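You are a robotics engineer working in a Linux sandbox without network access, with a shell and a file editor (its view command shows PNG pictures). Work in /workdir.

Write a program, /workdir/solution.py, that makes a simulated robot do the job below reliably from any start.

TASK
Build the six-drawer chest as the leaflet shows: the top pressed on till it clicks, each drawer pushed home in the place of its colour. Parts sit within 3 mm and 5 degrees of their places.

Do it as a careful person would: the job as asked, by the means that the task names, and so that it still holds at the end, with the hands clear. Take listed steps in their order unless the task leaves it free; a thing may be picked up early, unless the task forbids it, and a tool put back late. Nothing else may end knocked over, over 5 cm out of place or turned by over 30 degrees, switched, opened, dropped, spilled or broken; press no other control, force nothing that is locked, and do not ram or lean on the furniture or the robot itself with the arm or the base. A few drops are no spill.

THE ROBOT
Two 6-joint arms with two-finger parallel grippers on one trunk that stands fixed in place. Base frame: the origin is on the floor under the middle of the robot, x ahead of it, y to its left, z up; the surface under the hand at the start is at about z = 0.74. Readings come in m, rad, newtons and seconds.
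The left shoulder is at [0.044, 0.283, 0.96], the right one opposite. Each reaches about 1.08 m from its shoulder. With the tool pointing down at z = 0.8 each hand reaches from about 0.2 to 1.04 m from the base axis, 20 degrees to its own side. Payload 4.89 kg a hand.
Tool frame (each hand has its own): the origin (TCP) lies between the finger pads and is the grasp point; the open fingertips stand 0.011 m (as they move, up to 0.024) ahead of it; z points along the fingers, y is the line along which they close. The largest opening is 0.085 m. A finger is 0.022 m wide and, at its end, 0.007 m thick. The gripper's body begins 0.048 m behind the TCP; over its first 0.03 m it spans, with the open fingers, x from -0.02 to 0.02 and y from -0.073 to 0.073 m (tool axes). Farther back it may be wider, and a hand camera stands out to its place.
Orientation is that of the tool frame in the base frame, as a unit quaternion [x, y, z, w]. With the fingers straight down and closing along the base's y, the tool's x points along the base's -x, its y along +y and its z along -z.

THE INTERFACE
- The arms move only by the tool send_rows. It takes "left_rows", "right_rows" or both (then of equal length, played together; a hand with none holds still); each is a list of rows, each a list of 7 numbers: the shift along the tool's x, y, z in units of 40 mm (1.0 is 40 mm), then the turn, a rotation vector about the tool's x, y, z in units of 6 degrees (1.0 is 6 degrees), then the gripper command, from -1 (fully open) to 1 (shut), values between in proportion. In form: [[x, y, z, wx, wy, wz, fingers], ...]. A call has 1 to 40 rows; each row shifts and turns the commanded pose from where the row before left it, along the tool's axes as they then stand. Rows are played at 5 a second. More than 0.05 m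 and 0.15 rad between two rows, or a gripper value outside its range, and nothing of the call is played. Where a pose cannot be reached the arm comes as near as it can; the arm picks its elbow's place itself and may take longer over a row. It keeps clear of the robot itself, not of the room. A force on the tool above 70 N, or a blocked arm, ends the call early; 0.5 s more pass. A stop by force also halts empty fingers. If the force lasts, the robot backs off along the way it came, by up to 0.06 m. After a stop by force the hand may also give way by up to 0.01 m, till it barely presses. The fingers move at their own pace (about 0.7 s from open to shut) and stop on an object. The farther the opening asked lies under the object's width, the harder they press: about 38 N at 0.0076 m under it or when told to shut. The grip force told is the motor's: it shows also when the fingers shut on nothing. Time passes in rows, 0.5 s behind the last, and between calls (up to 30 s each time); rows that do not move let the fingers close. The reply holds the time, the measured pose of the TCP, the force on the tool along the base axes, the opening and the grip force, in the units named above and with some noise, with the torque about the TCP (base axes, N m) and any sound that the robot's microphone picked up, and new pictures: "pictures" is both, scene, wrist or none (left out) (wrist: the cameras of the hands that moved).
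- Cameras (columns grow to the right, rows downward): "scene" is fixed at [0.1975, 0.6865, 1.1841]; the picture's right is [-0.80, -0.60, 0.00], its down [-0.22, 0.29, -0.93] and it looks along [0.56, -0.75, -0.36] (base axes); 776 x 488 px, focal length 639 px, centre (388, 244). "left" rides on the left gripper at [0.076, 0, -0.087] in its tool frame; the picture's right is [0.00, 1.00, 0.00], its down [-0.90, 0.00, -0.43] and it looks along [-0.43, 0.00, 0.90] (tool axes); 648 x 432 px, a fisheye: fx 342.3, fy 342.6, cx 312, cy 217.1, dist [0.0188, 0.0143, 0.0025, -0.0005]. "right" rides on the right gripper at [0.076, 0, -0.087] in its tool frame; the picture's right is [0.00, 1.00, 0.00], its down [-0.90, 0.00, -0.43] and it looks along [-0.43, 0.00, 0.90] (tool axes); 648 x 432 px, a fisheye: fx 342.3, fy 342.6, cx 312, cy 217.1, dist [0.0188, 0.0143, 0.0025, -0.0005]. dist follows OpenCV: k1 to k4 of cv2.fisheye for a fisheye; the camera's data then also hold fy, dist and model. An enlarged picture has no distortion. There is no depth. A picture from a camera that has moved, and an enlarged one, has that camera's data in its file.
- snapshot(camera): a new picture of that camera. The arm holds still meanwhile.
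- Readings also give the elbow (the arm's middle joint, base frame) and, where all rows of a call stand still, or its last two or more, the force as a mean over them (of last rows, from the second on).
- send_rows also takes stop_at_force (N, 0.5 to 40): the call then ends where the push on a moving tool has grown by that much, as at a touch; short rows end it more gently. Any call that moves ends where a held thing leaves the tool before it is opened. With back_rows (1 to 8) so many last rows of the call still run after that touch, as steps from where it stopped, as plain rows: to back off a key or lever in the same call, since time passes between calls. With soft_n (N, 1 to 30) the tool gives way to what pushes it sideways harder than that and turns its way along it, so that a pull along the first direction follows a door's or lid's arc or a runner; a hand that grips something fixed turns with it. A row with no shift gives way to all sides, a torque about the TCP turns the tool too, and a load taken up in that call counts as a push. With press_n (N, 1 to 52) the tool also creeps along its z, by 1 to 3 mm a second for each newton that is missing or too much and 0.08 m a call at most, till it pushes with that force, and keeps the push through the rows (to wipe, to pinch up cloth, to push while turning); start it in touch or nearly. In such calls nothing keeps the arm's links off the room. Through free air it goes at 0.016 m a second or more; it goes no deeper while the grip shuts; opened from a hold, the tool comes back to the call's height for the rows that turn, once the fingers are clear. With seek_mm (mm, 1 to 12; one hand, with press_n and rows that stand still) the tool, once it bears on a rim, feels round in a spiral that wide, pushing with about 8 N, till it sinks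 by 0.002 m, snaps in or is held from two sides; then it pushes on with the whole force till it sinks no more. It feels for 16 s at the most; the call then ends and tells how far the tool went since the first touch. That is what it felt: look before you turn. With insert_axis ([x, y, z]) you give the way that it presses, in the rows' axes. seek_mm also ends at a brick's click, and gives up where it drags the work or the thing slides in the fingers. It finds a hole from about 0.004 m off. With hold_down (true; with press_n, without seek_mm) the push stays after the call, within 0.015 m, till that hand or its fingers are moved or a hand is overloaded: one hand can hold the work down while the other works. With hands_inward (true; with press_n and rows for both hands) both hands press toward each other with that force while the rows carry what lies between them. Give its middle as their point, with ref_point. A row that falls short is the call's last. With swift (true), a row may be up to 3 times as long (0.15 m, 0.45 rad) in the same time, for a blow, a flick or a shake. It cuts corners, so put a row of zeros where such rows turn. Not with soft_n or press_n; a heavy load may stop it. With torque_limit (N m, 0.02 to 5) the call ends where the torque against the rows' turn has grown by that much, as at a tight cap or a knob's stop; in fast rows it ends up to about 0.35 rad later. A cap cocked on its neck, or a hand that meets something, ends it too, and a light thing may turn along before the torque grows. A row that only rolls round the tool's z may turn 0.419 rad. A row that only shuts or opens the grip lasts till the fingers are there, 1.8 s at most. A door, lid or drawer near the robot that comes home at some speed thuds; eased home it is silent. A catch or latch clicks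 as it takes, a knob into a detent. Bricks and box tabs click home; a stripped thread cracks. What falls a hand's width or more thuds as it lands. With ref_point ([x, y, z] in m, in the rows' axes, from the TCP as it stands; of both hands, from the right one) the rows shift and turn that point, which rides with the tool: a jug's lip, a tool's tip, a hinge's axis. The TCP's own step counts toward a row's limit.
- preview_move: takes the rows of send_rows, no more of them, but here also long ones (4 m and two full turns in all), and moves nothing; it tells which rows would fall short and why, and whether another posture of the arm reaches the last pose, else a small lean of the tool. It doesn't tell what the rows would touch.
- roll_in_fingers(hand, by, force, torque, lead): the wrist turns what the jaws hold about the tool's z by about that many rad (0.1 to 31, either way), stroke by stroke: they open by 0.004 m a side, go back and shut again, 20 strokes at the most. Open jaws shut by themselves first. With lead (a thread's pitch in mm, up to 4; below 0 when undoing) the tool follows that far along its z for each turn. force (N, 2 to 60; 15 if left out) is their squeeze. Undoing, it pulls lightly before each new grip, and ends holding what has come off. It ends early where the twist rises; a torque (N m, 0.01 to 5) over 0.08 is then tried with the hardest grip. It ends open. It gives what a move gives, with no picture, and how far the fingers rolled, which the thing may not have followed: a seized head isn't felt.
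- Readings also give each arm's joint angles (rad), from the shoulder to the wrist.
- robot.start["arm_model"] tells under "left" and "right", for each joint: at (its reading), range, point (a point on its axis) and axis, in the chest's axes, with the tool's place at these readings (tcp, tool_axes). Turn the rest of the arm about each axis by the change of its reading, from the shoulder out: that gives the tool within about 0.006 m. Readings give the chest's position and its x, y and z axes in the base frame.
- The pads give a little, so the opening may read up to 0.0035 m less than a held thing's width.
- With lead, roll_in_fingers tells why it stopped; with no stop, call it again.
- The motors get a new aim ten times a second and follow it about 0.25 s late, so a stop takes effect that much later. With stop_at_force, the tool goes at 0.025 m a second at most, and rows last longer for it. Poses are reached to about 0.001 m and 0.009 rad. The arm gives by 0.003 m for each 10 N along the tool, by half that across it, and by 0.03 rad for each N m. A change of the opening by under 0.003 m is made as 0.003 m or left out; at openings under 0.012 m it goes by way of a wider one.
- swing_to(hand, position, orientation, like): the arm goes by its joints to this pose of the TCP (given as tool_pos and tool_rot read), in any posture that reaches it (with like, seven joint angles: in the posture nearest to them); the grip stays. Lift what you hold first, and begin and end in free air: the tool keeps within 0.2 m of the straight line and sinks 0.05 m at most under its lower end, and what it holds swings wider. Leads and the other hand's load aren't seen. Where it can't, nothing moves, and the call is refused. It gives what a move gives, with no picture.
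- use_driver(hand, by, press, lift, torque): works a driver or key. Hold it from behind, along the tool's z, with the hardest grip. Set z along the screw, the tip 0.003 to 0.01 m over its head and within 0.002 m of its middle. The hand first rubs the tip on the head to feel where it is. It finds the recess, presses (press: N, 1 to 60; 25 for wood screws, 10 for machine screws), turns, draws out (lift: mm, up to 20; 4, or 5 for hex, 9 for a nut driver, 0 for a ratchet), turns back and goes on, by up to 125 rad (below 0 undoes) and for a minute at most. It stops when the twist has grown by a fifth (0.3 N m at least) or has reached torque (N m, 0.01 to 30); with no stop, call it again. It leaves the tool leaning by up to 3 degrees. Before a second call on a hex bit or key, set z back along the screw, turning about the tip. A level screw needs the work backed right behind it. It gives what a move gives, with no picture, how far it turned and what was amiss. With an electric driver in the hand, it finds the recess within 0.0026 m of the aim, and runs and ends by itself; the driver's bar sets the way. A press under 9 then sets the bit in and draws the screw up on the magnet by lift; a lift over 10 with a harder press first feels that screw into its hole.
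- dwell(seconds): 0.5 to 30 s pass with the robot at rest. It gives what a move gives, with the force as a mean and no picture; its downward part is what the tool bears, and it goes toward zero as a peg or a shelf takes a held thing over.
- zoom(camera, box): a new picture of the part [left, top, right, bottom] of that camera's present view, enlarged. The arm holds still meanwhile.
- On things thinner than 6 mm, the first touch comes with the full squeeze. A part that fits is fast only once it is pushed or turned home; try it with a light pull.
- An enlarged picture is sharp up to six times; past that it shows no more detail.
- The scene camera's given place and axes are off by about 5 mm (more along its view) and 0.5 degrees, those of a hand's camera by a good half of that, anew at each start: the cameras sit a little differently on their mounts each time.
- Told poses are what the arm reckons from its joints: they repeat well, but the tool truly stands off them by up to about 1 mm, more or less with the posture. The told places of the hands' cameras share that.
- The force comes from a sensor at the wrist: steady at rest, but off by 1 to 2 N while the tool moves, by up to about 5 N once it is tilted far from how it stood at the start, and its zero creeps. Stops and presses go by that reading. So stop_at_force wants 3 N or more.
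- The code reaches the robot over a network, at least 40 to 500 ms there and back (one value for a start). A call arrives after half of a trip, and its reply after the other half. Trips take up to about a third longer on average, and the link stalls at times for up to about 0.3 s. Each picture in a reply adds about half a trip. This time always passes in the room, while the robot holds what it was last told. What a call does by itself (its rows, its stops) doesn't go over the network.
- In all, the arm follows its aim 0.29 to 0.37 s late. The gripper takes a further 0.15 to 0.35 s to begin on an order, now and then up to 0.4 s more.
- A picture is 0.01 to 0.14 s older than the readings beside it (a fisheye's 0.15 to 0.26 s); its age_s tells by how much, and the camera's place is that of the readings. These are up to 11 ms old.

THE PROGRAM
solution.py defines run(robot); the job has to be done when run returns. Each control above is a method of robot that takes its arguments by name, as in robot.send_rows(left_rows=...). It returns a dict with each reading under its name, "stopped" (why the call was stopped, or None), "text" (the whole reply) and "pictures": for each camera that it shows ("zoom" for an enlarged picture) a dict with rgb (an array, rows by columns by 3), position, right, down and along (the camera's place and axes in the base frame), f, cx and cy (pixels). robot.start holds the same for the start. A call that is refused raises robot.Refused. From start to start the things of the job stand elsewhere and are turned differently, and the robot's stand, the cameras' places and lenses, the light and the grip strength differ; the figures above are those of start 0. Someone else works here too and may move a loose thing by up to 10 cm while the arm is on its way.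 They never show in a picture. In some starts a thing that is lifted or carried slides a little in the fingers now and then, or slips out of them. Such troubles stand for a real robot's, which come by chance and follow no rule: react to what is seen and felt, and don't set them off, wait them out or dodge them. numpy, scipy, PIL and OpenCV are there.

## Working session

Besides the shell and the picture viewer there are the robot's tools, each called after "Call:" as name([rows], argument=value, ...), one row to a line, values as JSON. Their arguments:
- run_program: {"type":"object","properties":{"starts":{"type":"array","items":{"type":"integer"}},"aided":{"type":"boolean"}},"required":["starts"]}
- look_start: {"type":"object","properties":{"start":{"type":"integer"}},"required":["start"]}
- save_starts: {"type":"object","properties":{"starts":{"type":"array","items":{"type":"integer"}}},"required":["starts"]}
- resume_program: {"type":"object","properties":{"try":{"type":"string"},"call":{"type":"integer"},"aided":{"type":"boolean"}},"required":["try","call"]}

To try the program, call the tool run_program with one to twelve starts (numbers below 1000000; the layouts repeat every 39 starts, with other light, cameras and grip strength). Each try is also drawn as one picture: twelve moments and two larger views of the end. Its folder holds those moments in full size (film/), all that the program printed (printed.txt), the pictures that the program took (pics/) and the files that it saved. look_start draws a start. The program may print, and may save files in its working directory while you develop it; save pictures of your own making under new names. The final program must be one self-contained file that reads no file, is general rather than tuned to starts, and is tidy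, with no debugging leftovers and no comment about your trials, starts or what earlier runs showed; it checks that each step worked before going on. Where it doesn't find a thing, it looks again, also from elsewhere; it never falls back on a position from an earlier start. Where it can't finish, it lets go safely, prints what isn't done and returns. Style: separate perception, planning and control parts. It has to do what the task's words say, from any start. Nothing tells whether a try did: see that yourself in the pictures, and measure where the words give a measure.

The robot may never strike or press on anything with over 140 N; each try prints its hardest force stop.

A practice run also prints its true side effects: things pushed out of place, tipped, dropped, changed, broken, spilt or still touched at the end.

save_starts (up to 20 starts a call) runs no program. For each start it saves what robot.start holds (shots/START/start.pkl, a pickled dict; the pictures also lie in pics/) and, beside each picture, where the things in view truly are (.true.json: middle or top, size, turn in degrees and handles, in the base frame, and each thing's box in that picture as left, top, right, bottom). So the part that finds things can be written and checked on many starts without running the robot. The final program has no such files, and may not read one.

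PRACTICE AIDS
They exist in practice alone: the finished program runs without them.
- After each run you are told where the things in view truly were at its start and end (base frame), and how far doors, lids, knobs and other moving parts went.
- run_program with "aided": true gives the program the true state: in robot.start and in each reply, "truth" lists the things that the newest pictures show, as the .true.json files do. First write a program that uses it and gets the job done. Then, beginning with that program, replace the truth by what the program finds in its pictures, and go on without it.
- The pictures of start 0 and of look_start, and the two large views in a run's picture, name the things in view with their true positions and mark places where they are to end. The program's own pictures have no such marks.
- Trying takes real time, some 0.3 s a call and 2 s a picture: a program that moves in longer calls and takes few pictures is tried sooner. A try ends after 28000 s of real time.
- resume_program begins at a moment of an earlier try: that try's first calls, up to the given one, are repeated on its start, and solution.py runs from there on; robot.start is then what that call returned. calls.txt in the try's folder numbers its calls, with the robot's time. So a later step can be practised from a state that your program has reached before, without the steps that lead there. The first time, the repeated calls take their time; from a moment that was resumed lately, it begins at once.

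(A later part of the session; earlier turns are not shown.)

```bash
cd /workdir && cat src/p3_planning.py src/p4_control.py
```

```text
# ======================================================================================
# Planning
# ======================================================================================

class Reach:
    """The geometry of one arm: a turning base, two long links and three wrist joints."""

    SLACK = 10.0                    # kept back from the stretched-out arm
    ROLL_LIMIT = 168.0

    def __init__(self, model, chest_position):
        points, axes = 1000 * (np.array(model["point"]) + chest_position), np.array(model["axis"])
        flat = points - np.outer(points @ axes[1], axes[1])
        self.base = points[0]
        self.aside = (points[6] - points[0]) @ axes[1]
        self.links = np.linalg.norm(flat[3] - flat[1]), np.linalg.norm(flat[4] - flat[3])
        self.wrist_length = abs((points[6] - points[5]) @ axes[5])
        self.tool_length = (1000 * (np.array(model["tcp"]) + chest_position) - points[5]) @ model["tool_axes"][2]

    def posture(self, tool):
        """The base's turn, the end of the forearm, and the two bends of the wrist."""
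        last = tool[:3, 3] - self.tool_length * tool[:3, 2]
        x, y, _ = last - self.base
        swing = np.arctan2(y, x) - np.arcsin(self.aside / max(np.hypot(x, y), 200))
        normal = np.array([-np.sin(swing), np.cos(swing), 0])
        link = np.cross(tool[:3, 2], normal)
        first = last - self.wrist_length * link / np.linalg.norm(link)
        return np.degrees(swing), first - self.aside * normal, first, last

    def spare(self, tool):
        """How much farther the arm could stretch; negative where it cannot take the pose."""
        _, forearm_end, first, last = self.posture(tool)
        if -tool[:3, 0] @ (last - first) / self.wrist_length < np.cos(np.radians(self.ROLL_LIMIT)):
            return -1.0
        return sum(self.links) - self.SLACK - np.linalg.norm(forearm_end - self.base)

    def boxes(self, tool):
        """The forearm and the wrist."""
        _, forearm_end, first, last = self.posture(tool)
        span = forearm_end - self.base
        length = min(np.linalg.norm(span), sum(self.links))
        along = span / np.linalg.norm(span)
        upward = np.array([0, 0, 1]) - along[2] * along
        foot = (length ** 2 + self.links[0] ** 2 - self.links[1] ** 2) / (2 * length)
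        rise = np.sqrt(max(self.links[0] ** 2 - foot ** 2, 0))
        elbow = self.base + foot * along + rise * upward / np.linalg.norm(upward)
        rods = []
        for start, end in ((elbow, forearm_end), (forearm_end, first), (first, last)):
            rod_length = np.linalg.norm(end - start)
            placed = pose(start, Rotation.align_vectors([end - start], [(0, 0, 1)])[0].as_matrix())
            rods.append(Boxes.spanning([((-45, 45), (-45, 45), (-55, rod_length + 45))]).at(placed))
        return Boxes.joined(rods)

    def between(self, start, end, step, angle_step):
        """Poses along a straight line, turning the way round that the wrist allows."""
        def coordinates(tool):
            lean = Rotation.align_vectors([tool[:3, 2]], [(0, 0, -1)])[0]
            swing = self.posture(tool)[0]
            yaw = heading(pose(rotation=lean.inv().as_matrix()) @ tool @ turn(y=180))
            return np.array([*tool[:3, 3], *lean.as_rotvec(degrees=True), swing + wrap(yaw - swing)])

        first = coordinates(start)
        change = coordinates(end) - first
        angle = np.linalg.norm(change[3:6]) + abs(change[6])
        count = int(max(np.linalg.norm(change[:3]) / step, angle / angle_step) - 1e-6) + 1
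        return [pose(each[:3]) @ turn(*each[3:6]) @ tool_pose((0, 0, 0), each[6], 0)
                for each in first + np.outer(np.arange(1, count + 1) / count, change)]


def plan_route(reach, start, goal, clearance, margin=14.0):
    """Corner poses of a free way from start to goal: straight if it can, else over the top; or None."""
    def raised(tool, height):
        corner = shift(z=max(height - tool[2, 3], 0)) @ tool
        inward = (reach.base - tool[:3, 3]) * (1, 1, 0)
        for _ in range(20):
            if reach.spare(corner) < 0:
                corner = pose(10 * inward / np.linalg.norm(inward)) @ corner
        return corner

    def free(first, last):
        for tool in reach.between(first, last, 12, 4):
            needed = min(margin, *(room - 0.5 + 0.15 * max(np.linalg.norm(tool[:3, 3] - end[:3, 3]) - 40, 0)
                                   for end, room in ends))
            if reach.spare(tool) < least_spare or clearance(tool) < needed:
                return False
        return True

    ends = [(start, clearance(start)), (goal, clearance(goal))]
    least_spare = min(reach.spare(start), 0) - 3
    if reach.spare(goal) < 0:
        return None
    if free(start, goal):
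        return [goal]
    for height in min(start[2, 3], goal[2, 3]) + np.arange(40, 480, 40):
        corners = [start, raised(start, height), raised(goal, height), goal]
        if all(free(*leg) for leg in (corners[1:3], corners[:2], corners[2:])):
            return corners[1:]
    return None


def viewing_pose(target, yaw, pitch, distance):
    """The tool pose that puts the target in the part of the picture which the fingers leave free."""
    tool = tool_pose((0, 0, 0), yaw, pitch)
    return pose(target - transform(tool, np.array([76, 0, -87]) + distance * np.array([-0.2, 0, 0.98]))) @ tool


def most_different(tools, count):
    """Some of the poses, turned as far from one another as they can be."""
    chosen = tools[:1]
    while len(chosen) < min(count, len(tools)):
        chosen.append(max(tools, key=lambda tool: min(np.linalg.norm(offset(tool, each)[1]) for each in chosen)))
    return chosen


TABLE_HEIGHT = 740.0
BOARD_THICKNESS = 12.0
# The bench stands in a corner: the two walls and the window with its sill, relative to the frame.
ROOM = Boxes.spanning([((-2000, 600), (-900, -715), (-750, 1500)), ((420, 600), (-900, 1500), (-750, 1500)),
                       ((-2000, -450), (-715, -505), (530, 1500))])


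class Scene:
    """What is known to stand on the table."""

    def __init__(self):
        self.frame = None
        self.parts = []
        self.colours = None         # of the drawers, by row from the bottom and column from the left
        self.leaflet = Boxes.spanning([])
        self.surveyed = False

    @property
    def bodies(self):
        return [self.frame, *self.parts] if self.frame else []

    @property
    def board_height(self):
        return self.frame.pose[2, 3] if self.frame else TABLE_HEIGHT + BOARD_THICKNESS

    def without(self, *bodies):
        return [body for body in self.bodies if body not in bodies]

    def loose(self, shape, colour="grey"):
        return [part for part in self.parts if (part.shape, part.colour) == (shape, colour) and part.seat is None]

    def obstacles(self, *ignored):
        """Everything to keep clear of; till the survey is done, all that could stand on the table."""
        height = self.board_height + (0 if self.surveyed else 190)
        table = Boxes.spanning([((450, 1400), (-1000, 1000), (500, height))])
        room = [ROOM.at(self.frame.pose)] if self.frame else []
        return Boxes.joined([table, self.leaflet, *room, *(body.hull for body in self.without(*ignored))])


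# Places of the parts, relative to the frame.
UPRIGHT_SEATS = [shift(-1.5, y, FLOOR) for y in POST_ROWS]
BACK_SEAT = shift(54.6, 0, FLOOR) @ turn(z=90)
TOP_SEAT = shift(z=POST_TOP)
SHELF_SEATS = [shift(FRONT, y, z) for z in RIB_TOPS for y in COLUMNS]
DRAWER_SEATS = [[shift(FRONT, y, z) for y in COLUMNS] for z in (FLOOR, *np.add(RIB_TOPS, SHELF_THICKNESS))]


@dataclass
class Grip:
    """A way to hold a part: the tool's pose relative to it, and its width between the pads."""
    tool: np.ndarray
    width: float
    opening: float


def plate_grip(shape, along, pitch):
    """On the upper edge, with the hand toward the plate's -x end."""
    height, width = (113, 9) if shape is UPRIGHT else (120, 3)
    return Grip(tool_pose((along, 0, height), 0, pitch), width, 32)


def top_grip(pitch):
    return Grip(tool_pose((-1.4, 0, 37), 90, pitch), 14, 45)


def shelf_grip(pitch):
    """Across the front end, with the fingertips just clear of the board."""
    depth = fingertip(55) * np.cos(np.radians(pitch)) + 11 * np.sin(np.radians(pitch))
    return Grip(tool_pose((5, 0, depth + 3.5 - RISER_HEIGHT), 0, pitch), 55.2, 68)


def drawer_grip(along, yaw, pitch, opening=66):
    return Grip(tool_pose((along, 0, 30), yaw, pitch), 53.8, opening)


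def pushing_pose(point, pitch):
    """The shut fingers with their foremost corner at the point, leaning toward +x."""
    return tool_pose(point, 0, pitch) @ shift(11, 0, -fingertip(0))
# ======================================================================================
# Control
# ======================================================================================

class Arm:
    """One arm with its gripper and camera."""

    def __init__(self, robot, hand):
        self.robot, self.hand = robot, hand
        self.side = 1 if hand == "left" else -1
        self.reach = Reach(robot.start["arm_model"][hand], robot.start["chest position"])
        self._read(robot.start)
        self.aim = self.tool        # the commanded pose, from which the next row starts
        self.command = -1.0
        self.camera = Camera(robot, hand, self.tool)
        self.held = None
        self.in_hand = None         # the held part's pose relative to the tool
        self.dice = np.random.default_rng(1)

    def _read(self, reply):
        def value(name):
            return np.asarray(reply[f"{self.hand}_{name}"], float)

        self.tool = pose(1000 * value("tool_pos"), Rotation.from_quat(value("tool_rot")).as_matrix())
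        self.force = value("mean force" if f"{self.hand}_mean force" in reply else "ft_force")
        self.opening = float(np.clip(1000 * value("finger_gap"), 0, FULL_OPENING))
        self.text = reply["text"]

    def hold(self, body):
        self.held, self.in_hand = body, inverse(self.tool) @ body.pose

    def tool_for(self, part_pose):
        """The tool pose that puts the held part there."""
        return part_pose @ inverse(self.in_hand)

    def boxes(self, tool=None, opening=None):
        tool = self.tool if tool is None else tool
        gripper = gripper_boxes(self.opening if opening is None else opening)
        return Boxes.joined([gripper.at(tool), self.reach.boxes(tool)])

    def _send(self, rows, **options):
        """Plays rows; gives the reason if the robot stopped them."""
        reply = self.robot.send_rows(**{f"{self.hand}_rows": rows}, pictures="none", **options)
        self._read(reply)
        if self.held:
            self.held.pose = self.tool @ self.in_hand
        if reply["stopped"]:
            self.aim = self.tool
        debug_reply(self, reply)  # DBG
        return reply["stopped"]

    def _play(self, poses, **options):
        for start in range(0, len(poses), 40):
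            rows = []
            for tool in poses[start:start + 40]:
                distance, angle = offset(self.aim, tool)
                step = np.where(np.abs([*distance, *angle]) < 1e-6, 0, [*distance / 40, *angle / 6])
                rows.append([*map(float, step), self.command])
                self.aim = tool
            stopped = self._send(rows, **options)
            if stopped:
                return stopped
        return None

    def _path(self, corners, step, angle_step, pause):
        poses = [self.aim]
        for corner in corners:
            poses += self.reach.between(poses[-1], corner, step, angle_step) + [corner] * pause
        return poses[1:] + poses[-1:] * (2 - pause)

    def move(self, *corners, step=None):
        """Goes through free air along straight lines."""
        step = step or (30 if self.held else 45)
        stopped = self._play(self._path(corners, step, min(step / 5, 8), 1))
        if stopped:
            raise Trouble(f"the {self.hand} arm was stopped: {stopped}")
        distance, angle = offset(self.aim, self.tool)
        if np.linalg.norm(distance) > 10:
            self.aim = self.tool
            raise Trouble(f"the {self.hand} arm fell short by {np.linalg.norm(distance):.0f} mm")
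        # Each landing scatters a little; only the part of the error that lasts is taken into the aim.
        share = 1.0 if np.linalg.norm(distance) > 1.5 or np.linalg.norm(angle) > 0.7 else 0.25
        self.aim = self.aim @ pose(share * distance) @ turn(*share * angle)

    def feel(self, *corners, force, step):
        """Goes along straight lines till it meets something; tells whether it did."""
        return bool(self._play(self._path(corners, step, max(step / 3, 0.4), 0), stop_at_force=force))

    def settle(self, part_pose, points, tolerance, tries=10):
        """Brings points of the held part to within tolerance (its own axes) of where part_pose has them.

        The joints stick, so that small corrections do nothing: the arm steps off and lands afresh.
        """
        for attempt in range(tries):
            if attempt:
                signs = self.dice.choice((-1, 1), 3)
                aside = self.tool_for(part_pose @ shift(-1.5, 1.5 * signs[0], 1.5)) @ turn(*0.5 * signs)
                self.move(aside, self.tool_for(part_pose), step=10)
            else:
                self.move(self.tool_for(part_pose), step=10)
            error = transform(inverse(part_pose) @ self.held.pose, points) - points
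            if (np.abs(error) <= np.multiply(tolerance, 1 + 0.1 * attempt)).all():
                break
        debug_print("  settled after", attempt + 1, error.round(2).tolist())  # DBG

    def set_opening(self, opening):
        self.command = float(np.clip(1 - 2 * opening / FULL_OPENING, -1, 1))
        self._send([[0.0] * 6 + [self.command]])

    def let_go(self, opening):
        self.held = None
        self.set_opening(opening)
```

```bash
cd /workdir && cat src/p5_job.py src/dbg.py dev/build.py dev/lib.py dev/fake.py dev/mont.py; ls runs; ls runs/008_start1 runs/008_start1/pics | head -80
```

```text
# ======================================================================================
# The job
# ======================================================================================

KIT = [(UPRIGHT, "grey", 3), (BACK, "grey", 1), (TOP, "grey", 1), (SHELF, "grey", 4),
       *((DRAWER, colour, 2) for colour in DRAWER_COLOURS)]


class Cell:
    """Both arms and the scene: safe travel, and looking at things."""

    def __init__(self, robot):
        self.robot = robot
        self.arms = {hand: Arm(robot, hand) for hand in ("left", "right")}
        self.left, self.right = self.arms.values()
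        self.scene = Scene()

    def other(self, arm):
        return self.right if arm is self.left else self.left

    def clearance_for(self, arm):
        """A function that tells how clear the arm and its load would be at a tool pose."""
        obstacles, neighbour = self.scene.obstacles(arm.held), self.other(arm).boxes()

        def clearance(tool):
            load = [arm.held.shape.hull.at(tool @ arm.in_hand)] if arm.held else []
            moving = Boxes.joined([arm.boxes(tool), *load])
            return min(moving.clearance(obstacles), moving.clearance(neighbour) - 15)
        return clearance

    def route(self, arm, goal):
        return plan_route(arm.reach, arm.aim, goal, self.clearance_for(arm))

    def travel(self, arm, goal):
        corners = self.route(arm, goal)
        if corners is None and not self.other(arm).held:
            self.park(self.other(arm))
            corners = self.route(arm, goal)
        if corners is None:
            raise Trouble(f"the {arm.hand} arm has no free way to {goal[:3, 3].round()}")
        arm.move(*corners)

    def park(self, arm):
        home = tool_pose((440, 330 * arm.side, 1120), 0, 0)
        if np.linalg.norm(offset(arm.tool, home)[0]) > 10:
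            corners = self.route(arm, home)
            if corners is None:
                raise Trouble(f"the {arm.hand} arm has no free way back")
            arm.move(*corners)

    def look(self, arm, points):
        blockers = Boxes.joined(gripper_boxes(each.opening).at(each.tool) for each in self.arms.values())
        return arm.camera.look(arm.tool, points, blockers)

    def viewpoints(self, arm, target, distance, yaw, pitch):
        """The poses from which the arm can view the target, those nearest the given direction first."""
        clearance = self.clearance_for(arm)
        directions = sorted(itertools.product(spread(90, 15), range(0, 60, 10)),
                            key=lambda each: np.hypot((each[0] - yaw) / 2, each[1] - pitch))
        tools = (viewing_pose(target, *direction, distance) for direction in directions)
        return (tool for tool in tools if arm.reach.spare(tool) > 10 and clearance(tool) > 15)

    def go_to_view(self, arm, target, distance, yaw=0, pitch=10):
        for tool in itertools.islice(self.viewpoints(arm, target, distance, yaw, pitch), 8):
            corners = self.route(arm, tool)
            if corners:
                return arm.move(*corners)
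        raise Trouble(f"the {arm.hand} camera finds no place to view {np.round(target)} from")

    def view_region(self, arm, middle, half_size, yaw=0, pitch=10):
        """A picture of a level rectangle."""
        self.go_to_view(arm, middle, 430, yaw, pitch)
        return self.look(arm, middle + np.array(list(itertools.product((-1, 1), (-1, 1), (0,)))) * (*half_size, 0))

    def nearer_arm(self, point):
        return self.left if point[1] > 0 else self.right


class Survey:
    """Finds the frame, calibrates the cameras on it, finds the parts and reads the leaflet."""

    def __init__(self, cell):
        self.cell, self.scene = cell, cell.scene

    def run(self):
        self.find_frame()
        self.calibrate()
        self.read_leaflet()
        self.find_parts()
        self.scene.surveyed = True

    def find_frame(self):
        cell = self.cell
        for y, yaw in ((-80, 0), (160, 0), (-260, 0), (-80, 30), (160, -30)):
            middle = np.array([820, y, self.scene.board_height])
            arm = cell.nearer_arm(middle)
            cell.park(cell.other(arm))
            view = cell.view_region(arm, middle + (0, 0, 50), (160, 200), yaw)
            poses = level_poses(FRAME, "grey", [view], middle, (160, 200), spread(20, 5))
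            found = find(FRAME, "grey", [view], poses, 1, arm_error=(3, 0.3))
            if found:
                self.scene.frame = found[0]
                return
        raise Trouble("the chest's frame is not to be seen")

    def calibrate(self):
        """Views the frame from several sides, which tells both its place and the cameras' mounting."""
        cell, frame = self.cell, self.scene.frame
        middle = transform(frame.pose, (0, 0, 65))
        views = []
        for arm in (cell.right, cell.left):
            cell.park(cell.other(arm))
            tools = most_different(list(cell.viewpoints(arm, middle, 360, 0, 0)), 4)
            for tool in sorted(tools, key=lambda each: -arm.side * heading(each @ turn(y=180)), reverse=True):
                cell.travel(arm, tool)
                views.append(cell.look(arm, frame.hull.corners()))
        freedom = {frame: ((6, 6, 6, FIXED, FIXED, 2), (0, 0, 0))}
        refine(views, [frame], freedom, (4, 4, *COARSE_TO_FINE, 0.12), arm_error=(0.3, 0.03), mount_error=(6, 0.4))
        debug_print("frame", describe(frame.pose), [round(support(frame, [view]), 2) for view in views])  # DBG
        debug_print("mounts", [describe(arm.camera.mount_error) for arm in cell.arms.values()])  # DBG
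        if min(support(frame, [view]) for view in views) < FOUND:
            raise Trouble("the pictures of the frame do not agree")

    def read_leaflet(self):
        """Reads the drawers' colours from two places, which also tells where the leaflet stands."""
        cell, frame = self.cell, self.scene.frame
        readings, sightlines = [], []
        for y, yaw in ((-250, 0), (-250, -30), (-400, 0), (-100, 0), (-250, 30), (100, 0), (300, 0), (300, 30)):
            middle = transform(frame.pose, (150, y, 40))
            arm = cell.nearer_arm(middle)
            cell.park(cell.other(arm))
            cell.go_to_view(arm, middle, 330, yaw, 30)
            wide = cell.look(arm, middle + np.array([(0, -170, -40), (0, 170, 60)]))
            glimpse = read_leaflet(wide, least_fill=0.1)
            if not glimpse:
                continue
            spot = wide.pose[:3, 3] + 330 * wide.ray(glimpse[1])
            close = cell.look(arm, spot + np.array([(0, -55, 0), (0, 55, 0)]))
            reading = read_leaflet(close, least_fill=0.3)
            if reading:
                readings.append(reading[0])
                sightlines.append((close.pose[:3, 3], close.ray(reading[1])))
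                if readings.count(reading[0]) == 2:
                    drawing = triangulate(sightlines)
                    self.scene.colours = reading[0]
                    self.scene.leaflet = Boxes.spanning([((-25, 200), (-190, 190), (-50, 220))]).at(pose(drawing))
                    debug_print("leaflet", reading[0], drawing.round())  # DBG
                    return
        raise Trouble("the leaflet's drawing of the finished chest cannot be read")

    def find_parts(self):
        """Looks all over the board, from other sides as long as a loose part is missing."""
        cell, scene = self.cell, self.scene
        scene.parts = [part for part in scene.parts if part.seat is not None]
        views = []
        for yaw, x in ((0, -80), (35, -40), (-35, -120), (0, -180)):
            for y in (-380, -220, -40, 180, 340):
                middle = transform(scene.frame.pose, (x, y, 20))
                arm = cell.nearer_arm(middle)
                cell.park(cell.other(arm))
                views.append(cell.view_region(arm, middle, (170, 170), yaw))
            missing = self.search(views)
            if not missing:
                return
        raise Trouble("not to be seen: " + ", ".join(missing))

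    def search(self, views):
        """Adds the parts that the views show and the scene lacks; gives the names of those still missing."""
        scene, missing = self.scene, []
        for shape, colour, count in KIT:
            count -= sum((part.shape, part.colour) == (shape, colour) for part in scene.parts)
            if count:
                middle = transform(scene.frame.pose, (-70, 0, RISER_HEIGHT if shape is SHELF else 0))
                found = []
                for yaws in (spread(180, 5)[:-1],) if shape is DRAWER else (spread(15, 5), spread(90, 5)[:-1]):
                    if len(found) < count:
                        poses = level_poses(shape, colour, views, middle, (220, 520), heading(scene.frame.pose) + yaws)
                        found += find(shape, colour, views, poses, count - len(found), scene.bodies + found)
                scene.parts += found
                missing += [Body(shape, None, colour).name] * (count - len(found))
                debug_print("found", [(each.name, describe(inverse(scene.frame.pose) @ each.pose)) for each in found])  # DBG
        return missing


def run(robot):
    robot = debug_robot(robot)  # DBG
    cell = Cell(robot)
    Survey(cell).run()
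    checkpoint(cell, "surveyed")  # DBG
import time as _time
_T0 = _time.time()
def debug_print(*a):
    with open("log.txt", "a") as f: print(f"[{_time.time()-_T0:4.0f}]", *a, file=f)
def describe(m):
    return "(%.2f %.2f %.2f | %.2f %.2f %.2f)" % (*m[:3, 3], *Rotation.from_matrix(m[:3, :3]).as_euler("xyz", degrees=True))
_N = [0]
def overlay(view, bodies, others=()):
    im = ((view.rgb[:, :, ::-1] / 255.) ** 0.8 * 255).astype(np.uint8).copy()
    for b in bodies:
        s = Sighting(view, b, [*bodies, *others])
        if not len(s.edges): continue
        pts, across, off, st, w = s.measure(0.2)
        ok = ((np.abs(off) < 1.6 * w[:, None]) & (st > 0)).any(1)
        for q, k in zip(view.project(pts)[0], ok):
            cv2.circle(im, tuple(((q - 0.5) * 16).astype(int)), 8, (0, 255, 0) if k else (255, 0, 255), -1, cv2.LINE_AA, 4)
    return im
def debug_draw(tag, views, bodies, others=()):
    _N[0] += 1
    cv2.imwrite(f"d{_N[0]:03d}_{tag.replace(' ', '_')}.jpg", np.hstack([overlay(v, bodies, others) for v in views]), [cv2.IMWRITE_JPEG_QUALITY, 92])
import pickle as _pickle, base64 as _b64
VERBOSE = [False]
def debug_reply(arm, reply):
    extra = [l for l in reply["text"].split("\n") if not l.startswith(("left_", "right_", "time:", "chest ", "left joints allow", "right joints allow"))]
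    extra = [l for l in extra if not l.startswith("stops so far")]
    if any("leant" in l for l in extra): print("LEANT", arm.robot.n, extra)
    if VERBOSE[0] or extra or reply["stopped"]:
        d, a = offset(arm.aim, arm.tool)
        debug_print(f"    #{arm.robot.n} t={reply['time']:.0f}", arm.hand, arm.tool[:3, 3].round(1), "err", (arm.tool[:3, 3] - arm.aim[:3, 3]).round(1), a.round(1), "F", arm.force.round(1), "T", reply[arm.hand + "_ft_torque"], "gap", round(arm.opening, 1), "|", " / ".join(extra)[:400])
class Counting:
    def __init__(s, robot, n=0):
        s._r = robot; s.n = n; s.start = dict(robot.start); s.Refused = robot.Refused; s.last = robot.start
    def __getattr__(s, name):
        f = getattr(s._r, name)
        def call(*a, **k):
            s.n += 1; s.last = f(*a, **k); return s.last
        return call
SHAPES = lambda: {s.name: s for s in (FRAME, UPRIGHT, BACK, TOP, SHELF, DRAWER)}
def checkpoint(b, tag):
    sc = b.scene; bodies = sc.bodies
    st = dict(n=b.robot.n, tag=tag, bodies=[(x.shape.name, x.pose, x.colour, x.seat) for x in bodies], colours=sc.colours,
              leaflet=(sc.leaflet.centres, sc.leaflet.axes, sc.leaflet.halves), model=b.robot.start["arm_model"],
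              arms={h: (a.aim, a.command, a.camera.mount_error, bodies.index(a.held) if a.held else None, a.in_hand) for h, a in b.arms.items()})
    _pickle.dump(st, open(f"state_{b.robot.n:04d}.pkl", "wb"))
    debug_print(f"CHECKPOINT call {b.robot.n} t={b.robot.last.get('time')} {tag}")
def restore(b, st):
    bodies = [Body(SHAPES()[n], p, c, s) for n, p, c, s in st["bodies"]]
    sc = b.scene; sc.frame, sc.parts, sc.colours, sc.leaflet, sc.surveyed = bodies[0], bodies[1:], st["colours"], Boxes(*st["leaflet"]), True
    for h, (aim, cmd, me, held, inh) in st["arms"].items():
        a = b.arms[h]; a.aim, a.command, a.camera.mount_error, a.in_hand = aim, cmd, me, inh
        a.held = bodies[held] if held is not None else None
STATE = None
def debug_robot(robot):
    r = Counting(robot, STATE["n"] if STATE else 0)
    if STATE: r.start["arm_model"] = STATE["model"]
    return r
"""build.py [final] [state=PATH] [extra=FILE]: assembles solution.py from src/"""
import sys, glob, base64, re
args = dict(a.split('=') if '=' in a else (a, 1) for a in sys.argv[1:])
text = '\n\n'.join(open(f).read().rstrip('\n') + '\n' for f in sorted(glob.glob('/workdir/src/p[0-9]_*.py')))
if 'final' in args:
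    text = ''.join(l for l in text.splitlines(True) if not l.rstrip().endswith('# DBG'))
else:
    text += '\n\n' + open('/workdir/src/dbg.py').read()
    if 'state' in args:
        text += '\nSTATE = _pickle.loads(_b64.b64decode(%r))\n' % base64.b64encode(open(args['state'], 'rb').read())
    if 'v' in args: text += '\nVERBOSE[0] = True\n'
    if 'extra' in args: text += '\n' + open(args['extra']).read()
compile(text, 'solution.py', 'exec')
open('/workdir/solution.py', 'w').write(text); print(len(text.splitlines()), 'lines')
"""offline access to the program's parts"""
import glob, json, sys, pickle, time
for _f in sorted(glob.glob('/workdir/src/p[0-9]_*.py'))+['/workdir/src/dbg.py']:
    exec(compile(open(_f).read(), _f, 'exec'))
np.set_printoptions(precision=2, suppress=True, linewidth=160)
class FakeCam:
    def __init__(s, c=None):
        s.mount_error = np.eye(4) if c is None else pose(np.array(c[:3])*1000) @ turn(*np.degrees(c[3:]))
ON_TOOL = pose((76,0,-87), Rotation.from_matrix(np.array([[0,1,0],[-.9026,0,-.4305],[-.4305,0,.9026]]).T).as_matrix())
def loadv(path, cam, gap=85):
    d = json.load(open(path.replace('.png', '.json'))); d['rgb'] = cv2.imread(path)[:, :, ::-1].copy()
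    v = View(d, cam, None); v.tool = v.told @ inverse(ON_TOOL); v.blockers = gripper_boxes(gap).at(v.tool); return v
def tile(ims, cols, out='/tmp/m.png', size=None):
    if size: ims=[cv2.resize(i,(size,size*i.shape[0]//i.shape[1]),interpolation=cv2.INTER_AREA) for i in ims]
    h=max(i.shape[0] for i in ims); w=max(i.shape[1] for i in ims)
    ims=[cv2.copyMakeBorder(i,0,h-i.shape[0]+3,0,w-i.shape[1]+3,cv2.BORDER_CONSTANT) for i in ims]
    while len(ims)%cols: ims.append(ims[0]*0)
    cv2.imwrite(out,np.vstack([np.hstack(ims[i:i+cols]) for i in range(0,len(ims),cols)]))
def debug_print(*a): print(*a)
def zooms(run): return sorted(glob.glob(f'/workdir/runs/{run}/pics/*_zoom.png'))
"""a kinematic stand-in for the robot, for checking plans offline"""
exec(open('/workdir/dev/lib.py').read())
class FakeRobot:
    class Refused(Exception): pass
    def __init__(s, start):
        s.start=pickle.load(open(f'/workdir/shots/{start}/start.pkl','rb')); s.n=0; s.t=0; s.last=s.start
        s.T={h:pose(1000*np.array(s.start[h+'_tool_pos']),Rotation.from_quat(s.start[h+'_tool_rot']).as_matrix()) for h in('left','right')}; s.g={'left':-1,'right':-1}
    def snapshot(s,camera): return s.start
    def send_rows(s,pictures=None,**k):
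        s.n+=1
        for h in s.T:
            for r in k.get(h+'_rows',[]):
                assert np.linalg.norm(r[:3])*40<=50 and np.linalg.norm(r[3:6])*6<=8.59, r
                s.T[h]=s.T[h]@pose(np.array(r[:3])*40)@turn(*np.array(r[3:6])*6); s.g[h]=r[6]; s.t+=.2
        s.t+=.7; o=dict(stopped=None,text='time:',time=s.t)
        for h,T in s.T.items(): o.update({h+'_tool_pos':T[:3,3]/1000,h+'_tool_rot':Rotation.from_matrix(T[:3,:3]).as_quat(),h+'_ft_force':[0,0,0],h+'_ft_torque':[0,0,0],h+'_finger_gap':.0426*(1-s.g[h])})
        return o
def true_scene(start):
    th={}
    for t in json.load(open(f'/workdir/shots/{start}/pics/000_scene.true.json'))['things']: th[tuple(t['centre'])]=t
    for c in('left','right'):
        for t in json.load(open(f'/workdir/shots/{start}/pics/000_{c}.true.json'))['things']: th[tuple(t['centre'])]=t
    sc=Scene()
    for t in th.values():
        n=t['name']; x,y,_=np.array(t['centre'])*1000; yaw=t['yaw']
        T=shift(x,y,752)@turn(z=yaw+90)
        if 'frame' in n: sc.frame=Body(FRAME,T)
        elif 'upright' in n: sc.parts.append(Body(UPRIGHT,T))
        elif 'back' in n: sc.parts.append(Body(BACK,T@turn(z=-90)))
        elif 'shelf' in n: sc.parts.append(Body(SHELF,T@shift(-57,0,12)))
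        elif 'top' in n: sc.parts.append(Body(TOP,T))
        elif 'drawer' in n: sc.parts.append(Body(DRAWER,T@shift(-47,0,0),n.split()[1]))
    return sc
import sys, cv2, numpy as np
def mont(files,out='/tmp/m.png',cols=3,size=648):
    ims=[]
    for f in files:
        im=cv2.imread(f); s=size/max(im.shape[:2]); im=cv2.resize(im,None,fx=s,fy=s,interpolation=cv2.INTER_AREA if s<1 else cv2.INTER_CUBIC)
        cv2.putText(im,f.split('/')[-1],(5,18),0,0.6,(255,0,255),2); ims.append(im)
    h=max(i.shape[0] for i in ims)
    ims=[cv2.copyMakeBorder(i,0,h-i.shape[0],0,size-i.shape[1],cv2.BORDER_CONSTANT) for i in ims]
    while len(ims)%cols: ims.append(ims[0]*0)
    cv2.imwrite(out,np.vstack([np.hstack(ims[i:i+cols]) for i in range(0,len(ims),cols)]))
if __name__=='__main__':
    a=sys.argv[1:]; mont(a[3:],a[0],int(a[1]),int(a[2]))
002_start0
003_start0
004_start0
005_start0
006_start0
007_start0
007_start1
007_start3
007_start5
008_start0
008_start1
008_start11
008_start19
009_start0
010_start0
runs/008_start1:
calls.txt
film
film.png
pics
printed.txt
solution.py
state_0046.pkl

runs/008_start1/pics:
000_left.json
000_left.png
000_right.json
000_right.png
000_scene.json
000_scene.png
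001_left.json
001_left.png
002_right.json
002_right.png
006_zoom.json
006_zoom.png
009_zoom.json
009_zoom.png
011_zoom.json
011_zoom.png
014_zoom.json
014_zoom.png
016_zoom.json
016_zoom.png
021_zoom.json
021_zoom.png
023_zoom.json
023_zoom.png
026_zoom.json
026_zoom.png
028_zoom.json
028_zoom.png
032_zoom.json
032_zoom.png
033_zoom.json
033_zoom.png
036_zoom.json
036_zoom.png
037_zoom.json
037_zoom.png
039_zoom.json
039_zoom.png
040_zoom.json
040_zoom.png
043_zoom.json
043_zoom.png
044_zoom.json
044_zoom.png
046_zoom.json
046_zoom.png
049_zoom.json
049_zoom.png
051_zoom.json
051_zoom.png
055_zoom.json
055_zoom.png
058_zoom.json
058_zoom.png
```

View /workdir/start0/pics/000_scene.png

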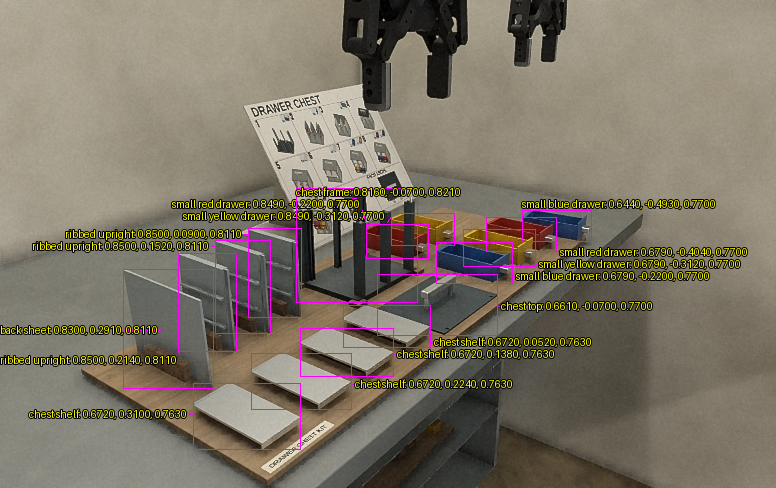

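```bash
cd /workdir && ls /tmp/*.py 2>/dev/null; cat runs/008_start1/calls.txt | head -70; cat runs/008_start1/printed.txt | head -50; ls runs/008_start0 runs/008_start11 runs/008_start19
```

```text
/tmp/a.py
/tmp/reach.py
/tmp/t.py
/tmp/v.py
/tmp/v2.py
1 0.2 s snapshot
2 0.8 s snapshot
3 3.5 s send_rows
4 6.5 s send_rows
5 6.9 s zoom
6 14.4 s send_rows
7 14.8 s zoom
8 18.2 s send_rows
9 18.5 s zoom
10 21.9 s send_rows
11 22.3 s zoom
12 26.7 s send_rows
13 27.1 s zoom
14 31.6 s send_rows
15 36.6 s send_rows
16 37.0 s zoom
17 40.7 s send_rows
18 41.1 s zoom
19 44.3 s send_rows
20 44.6 s zoom
21 47.4 s send_rows
22 47.8 s zoom
23 55.5 s send_rows
24 59.0 s send_rows
25 59.4 s zoom
26 60.0 s zoom
27 62.9 s send_rows
28 63.2 s zoom
29 63.8 s zoom
30 66.6 s send_rows
31 67.0 s zoom
32 67.5 s zoom
33 70.6 s send_rows
34 70.9 s zoom
35 71.5 s zoom
36 74.7 s send_rows
37 75.1 s zoom
38 77.4 s send_rows
39 77.8 s zoom
40 80.4 s send_rows
41 80.8 s zoom
42 84.2 s send_rows
43 87.9 s send_rows
44 88.2 s zoom
45 90.6 s send_rows
46 91.0 s zoom
[    8]     #3 t=4 left [ 479.8  449.9 1119.4] err [-0.2 -0.1 -0.6] [0. 0. 0.] F [0.2 0.4 0.8] T [0.04, 0.08, 0.02] gap 85.1 | left joints allow a turn about the tool's z of: [2.618, -3.316]
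[   11]     #4 t=6 right [ 751.8  -79.4 1129.3] err [-0.3  0.6 -0.3] [-0.  -0.1 -0.1] F [-0.3  0.6  0.2] T [0.04, -0.06, 0.02] gap 85.1 | right joints allow a turn about the tool's z of: [2.618, -3.316]
[   16]   candidate frame (861.52 -122.93 755.88 | 0.00 -0.00 0.29) 0.77
[   16]   candidate frame (861.12 -122.80 755.86 | 0.00 -0.00 0.29) 0.77
[   16]   candidate frame (861.51 -122.67 755.89 | 0.00 -0.00 0.29) 0.77
[   17]   candidate frame (861.64 -123.09 755.88 | 0.00 -0.00 0.29) 0.77
[   17]   candidate frame (861.26 -122.95 755.86 | 0.00 -0.00 0.28) 0.77
[   17]   candidate frame (861.25 -122.93 755.86 | 0.00 -0.00 0.29) 0.77
[   23]     #6 t=14 right [ 861.1 -324.3  995.1] err [-0.2 -0.3  0.3] [ 0.3 -0.1 -0. ] F [-0.1  0.7 -2.8] T [0.26, 0.09, -0.03] gap 85.1 | right joints allow a turn about the tool's z of: [5.061, -1.047]
[   31]     #8 t=18 right [ 839.8 -159.  1083.4] err [-0.3  0.5  0.1] [-0.2 -0.  -0.1] F [-0.9  0.1 -0.4] T [-0.07, -0.09, -0.04] gap 85.1 | right joints allow a turn about the tool's z of: [3.84, -2.094]
[   36]     #10 t=22 right [ 819.  -123.2 1083.5] err [-0.  -0.2  0.2] [ 0.2 -0.2 -0.1] F [-0.4  0.2 -0.7] T [-0.03, -0.1, -0.01] gap 85.1 | right joints allow a turn about the tool's z of: [2.793, -3.142]
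[   42]     #12 t=27 right [760.2  51.  995.1] err [-0.5 -0.2  0.3] [-0.1 -0.  -0.1] F [1.2 2.8 0.6] T [-0.16, 0.07, -0.23] gap 85.1 | right joints allow a turn about the tool's z of: [1.222, -4.712]
[   47]     #14 t=32 right [ 479.3 -449.5 1120.4] err [-0.7  0.5  0.4] [-0.1  0.2  0. ] F [-1.  -0.  -0.5] T [-0.04, 0.01, 0.0] gap 85.1 | right joints allow a turn about the tool's z of: [3.316, -2.618]
[   51]     #15 t=37 left [861.1  78.2 994.3] err [-0.2  0.1 -0.5] [ 0. -0.  0.] F [ 3.  -0.2  2.2] T [0.31, 0.21, -0.32] gap 85.1 | left joints allow a turn about the tool's z of: [1.396, -4.538]
[   56]     #17 t=41 left [ 770.1  -31.2 1052.8] err [ 0.4  0.2 -0.3] [-0.1  0.  -0.2] F [2.4 0.7 0.9] T [-0.04, 0.37, -0.17] gap 85.1 | left joints allow a turn about the tool's z of: [2.618, -3.316]
[   61]     #19 t=44 left [666.9 -70.8 994.8] err [-0.2  0.1  0. ] [-0.  -0.2  0.1] F [2.  1.4 2. ] T [-0.13, 0.42, -0.22] gap 85.1 | left joints allow a turn about the tool's z of: [3.142, -2.793]
[   66]     #21 t=47 left [ 773.5 -122.6 1071.1] err [-0.6  0.4 -0.9] [-0.1  0.1  0.1] F [0.3 0.5 0.6] T [-0.12, 0.12, -0.04] gap 85.1 | left joints allow a turn about the tool's z of: [3.491, -2.443]
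[   71] frame (866.10 -119.70 753.11 | 0.00 -0.00 0.11) [np.float64(0.73), np.float64(0.81), np.float64(0.92), np.float64(0.83), np.float64(0.68), np.float64(0.93), np.float64(0.88), np.float64(0.95)]
[   71] mounts ['(-0.17 0.02 -1.06 | 0.17 0.12 -0.13)', '(3.61 0.02 8.78 | 0.37 -0.23 -0.01)']
[   77]     #23 t=56 left [ 480.3  450.  1119.2] err [ 0.3  0.  -0.8] [0.  0.  0.2] F [0.1 1.  0.3] T [-0.09, 0.14, -0.02] gap 85.1 | left joints allow a turn about the tool's z of: [2.618, -3.316]
[   81]     #24 t=59 right [ 907.1 -369.6 1002.6] err [ 0.1 -0.2 -0.2] [0.2 0.1 0.2] F [-0.   1.1 -0.5] T [-0.07, -0.26, -0.06] gap 85.1 | right joints allow a turn about the tool's z of: [3.142, -2.967]
[   83]   leaflet cluster [316. 368.] 1137 [[1, 2], [2, 0], [0, 1]] 0.33
[   83]   leaflet cluster [191. 461.] 681 [[1, 2], [1, 2], [1, 1]] 0.03
[   84]   leaflet cluster [279. 305.] 7105 [[2, 2], [0, 0], [1, 1]] 0.55
[   84]   leaflet cluster [366. 350.] 6836 [[1, 1], [2, 2], [0, 0]] 0.57
[   87]     #27 t=63 right [ 921.6 -315.  1002.9] err [-0.1 -0.4  0.1] [-0.1  0.   0.1] F [-0.6  1.4 -0.5] T [-0.18, -0.18, -0.06] gap 85.1 | right joints allow a turn about the tool's z of: [2.443, -3.491]
[   89]   leaflet cluster [309. 378.] 1484 [[1, 2], [2, 0], [0, 1]] 0.4
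[   89]   leaflet cluster [210. 513.] 655 [[1, 2], [1, 2], [1, 1]] 0.11
[   93]     #30 t=67 right [ 906.9 -520.4 1002.6] err [-0.4 -1.  -0.2] [ 0.1 -0.   0.1] F [-1.1  1.  -0.8] T [-0.11, -0.29, -0.07] gap 85.1 | right joints allow a turn about the tool's z of: [3.316, -2.793]
[   95]   leaflet cluster [536. 369.] 1025 [[1, 2], [2, 0], [0, 1]] 0.33
[   95]   leaflet cluster [422. 462.] 619 [[1, 2], [1, 2], [1, 1]] 0.03
[   97]   leaflet cluster [277. 316.] 5290 [[2, 2], [0, 0], [1, 1]] 0.59
[   97]   leaflet cluster [351. 357.] 5095 [[1, 1], [2, 2], [0, 0]] 0.55
[   97]   leaflet cluster [ 27. 610.] 2583 [[1, 1], [1, 1], [1, 0]] 0.01
[   99]     #33 t=71 right [ 906.6 -219.5 1002.8] err [-0.1 -0.1 -0. ] [ 0.1 -0.   0.1] F [-1.2  1.3 -0.6] T [-0.11, -0.29, -0.06] gap 85.1 | right joints allow a turn about the tool's z of: [2.967, -3.142]
[  101]   leaflet cluster [100. 370.] 1242 [[1, 2], [2, 0], [0, 1]] 0.38
[  103]   leaflet cluster [286. 312.] 6754 [[2, 2], [0, 0], [1, 1]] 0.59
[  103]   leaflet cluster [373. 354.] 6521 [[1, 1], [2, 2], [0, 0]] 0.57
[  103] leaflet [['blue', 'blue'], ['red', 'red'], ['yellow', 'yellow']] [1081. -353.  779.]
[  106]     #36 t=75 right [ 718.4 -500.9 1100.6] err [-0.5 -1.1 -0.1] [-0.2 -0.1  0. ] F [-1.1  0.3 -0.9] T [-0.08, -0.11, -0.01] gap 85.1 | right joints allow a turn about the tool's z of: [3.316, -2.618]
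[  110]     #38 t=77 right [ 718.6 -340.2 1100.4] err [-0.  -0.4 -0.3] [ 0.1  0.  -0. ] F [-0.5  0.9 -0.4] T [-0.04, -0.14, 0.0] gap 85.1 | right joints allow a turn about the tool's z of: [3.142, -2.967]
[  114]     #40 t=80 right [ 717.6 -159.8 1100.6] err [-0.7  0.  -0.1] [ 0.1  0.  -0. ] F [-0.6  0.8 -0.4] T [0.0, -0.12, 0.01] gap 85.1 | right joints allow a turn about the tool's z of: [2.793, -3.142]
[  119]     #42 t=84 right [ 480.  -450.4 1120. ] err [ 0.  -0.4  0. ] [0.  0.2 0.1] F [-1.  -0.2 -0.4] T [0.0, -0.05, 0.01] gap 85.1 | right joints allow a turn about the tool's z of: [3.316, -2.618]
[  123]     #43 t=88 left [ 718.3   60.3 1100.4] err [ 0.5  0.1 -0.3] [-0.1  0.2 -0.1] F [ 0.9 -0.2  0.8] T [-0.04, 0.09, 0.0] gap 85.1 | left joints allow a turn about the tool's z of: [3.316, -2.618]
[  127]     #45 t=91 left [ 718.2  221.  1101. ] err [0.7 0.9 0.3] [ 0.  -0.3  0. ] F [0.4 0.9 0.4] T [-0.12, 0.04, -0.03] gap 85.1 | left joints allow a turn about the tool's z of: [3.142, -2.967]
[  184]   candidate upright (899.96 40.08 753.33 | -0.12 -0.05 -0.01) 0.78
[  184]   candidate upright (900.46 163.95 752.91 | -0.01 0.06 0.10) 0.81
[  184]   candidate upright (901.10 101.99 752.68 | 0.01 -0.03 0.29) 0.82
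[  184]   candidate upright (900.68 163.97 752.81 | -0.01 0.03 0.09) 0.82
[  184]   candidate upright (900.24 163.93 753.02 | -0.01 0.08 0.10) 0.81
runs/008_start0:
calls.txt
film
film.png
pics
printed.txt
solution.py

runs/008_start11:
calls.txt
film
film.png
pics
printed.txt
solution.py
state_0070.pkl

runs/008_start19:
calls.txt
film
film.png
pics
printed.txt
solution.py
```

```bash
cd /workdir && cat /tmp/t.py; for s in 0 1 11 19; do echo $s; grep -E "mounts|\] frame" runs/008_start$s/printed.txt; ls runs/008_start$s/pics/*zoom.png | wc -l; grep -c zoom runs/008_start$s/calls.txt; done; tail -5 runs/008_start19/printed.txt | cut -c1-250;  tail -5 runs/008_start0/printed.txt | cut -c1-250
```

```text
exec(open('/workdir/dev/lib.py').read())
quiet=lambda *a:None
for run,ns in (('008_start1',-5),('008_start11',-20),('008_start19',-5)):
    Z=zooms(run); L,R=FakeCam(),FakeCam(); t=time.time()
    v=loadv(Z[0],R); debug_print=quiet
    f=find(FRAME,'grey',[v],level_poses(FRAME,'grey',[v],np.array([820,-80,752]),(160,200),spread(20,5)),1,arm_error=(3,.3))[0]
    vs=[loadv(z,R) for z in Z[1:5]]+[loadv(z,L) for z in Z[5:9]]
    refine(vs,[f],{f:((6,6,6,FIXED,FIXED,2),(0,0,0))},(4,4,*COARSE_TO_FINE,0.12),arm_error=(0.3,0.03),mount_error=(6,0.4))
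    print(run,describe(f.pose),describe(L.mount_error),describe(R.mount_error),round(time.time()-t))
    for z in Z[9:ns]:
        r=read_leaflet(loadv(z,R),0.25); print(r and ''.join(c[0] for row in r[0] for c in row),end=' ')
    S=Z[ns:][:5]; vs=[loadv(z,R) for z in S[:3]]+[loadv(z,L) for z in S[3:]]
    class C: scene=Scene()
    C.scene.frame=f; C.scene.parts=[]
    debug_print=lambda *a: print(*a[1:],round(time.time()-t)) if 'cand' in a[0] and (max(a[3])<0.8 or len(a[3])>1) else None
    print(Survey(C).search(vs),time.time()-t)
    if run=='008_start11': tile([overlay(v,C.scene.parts,[f]) for v in vs],3,size=430)
0
[   63] frame (816.42 -70.29 752.38 | 0.00 0.00 -0.06) [np.float64(0.74), np.float64(0.81), np.float64(0.92), np.float64(0.84), np.float64(0.6), np.float64(0.8), np.float64(0.81), np.float64(0.81)]
[   63] mounts ['(-1.11 2.44 0.72 | -0.13 -0.08 0.09)', '(0.49 -2.12 -2.94 | 0.02 -0.23 -0.16)']
9
9
1
[   71] frame (866.10 -119.70 753.11 | 0.00 -0.00 0.11) [np.float64(0.73), np.float64(0.81), np.float64(0.92), np.float64(0.83), np.float64(0.68), np.float64(0.93), np.float64(0.88), np.float64(0.95)]
[   71] mounts ['(-0.17 0.02 -1.06 | 0.17 0.12 -0.13)', '(3.61 0.02 8.78 | 0.37 -0.23 -0.01)']
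22
22
11
[   73] frame (816.27 -119.78 753.28 | -0.00 0.00 -0.05) [np.float64(0.74), np.float64(0.84), np.float64(0.85), np.float64(0.81), np.float64(0.6), np.float64(0.85), np.float64(0.82), np.float64(0.92)]
[   73] mounts ['(-1.24 -1.21 -0.58 | 0.28 -0.28 0.22)', '(1.34 1.46 0.54 | -0.09 0.13 -0.10)']
32
32
19
[   68] frame (816.25 -70.25 752.92 | 0.00 -0.00 -0.06) [np.float64(0.73), np.float64(0.81), np.float64(0.91), np.float64(0.84), np.float64(0.63), np.float64(0.71), np.float64(0.81), np.float64(0.82)]
[   68] mounts ['(0.93 -4.45 -2.45 | -0.04 -0.11 -0.09)', '(-0.85 -2.03 5.29 | -0.06 -0.21 -0.28)']
20
20
    return arm.move(*corners)
           ~~~~~~~~^^^^^^^^^^
  File "solution.py", line 919, in move
    raise Trouble(f"the {self.hand} arm was stopped: {stopped}")
<run_path>.Trouble: the right arm was stopped: stopped in row 2 (right hand): the arm was blocked; the commanded pose is now the measured one
    return arm.move(*corners)
           ~~~~~~~~^^^^^^^^^^
  File "solution.py", line 919, in move
    raise Trouble(f"the {self.hand} arm was stopped: {stopped}")
<run_path>.Trouble: the right arm was stopped: stopped in row 2 (right hand): the arm was blocked; the commanded pose is now the measured one
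```

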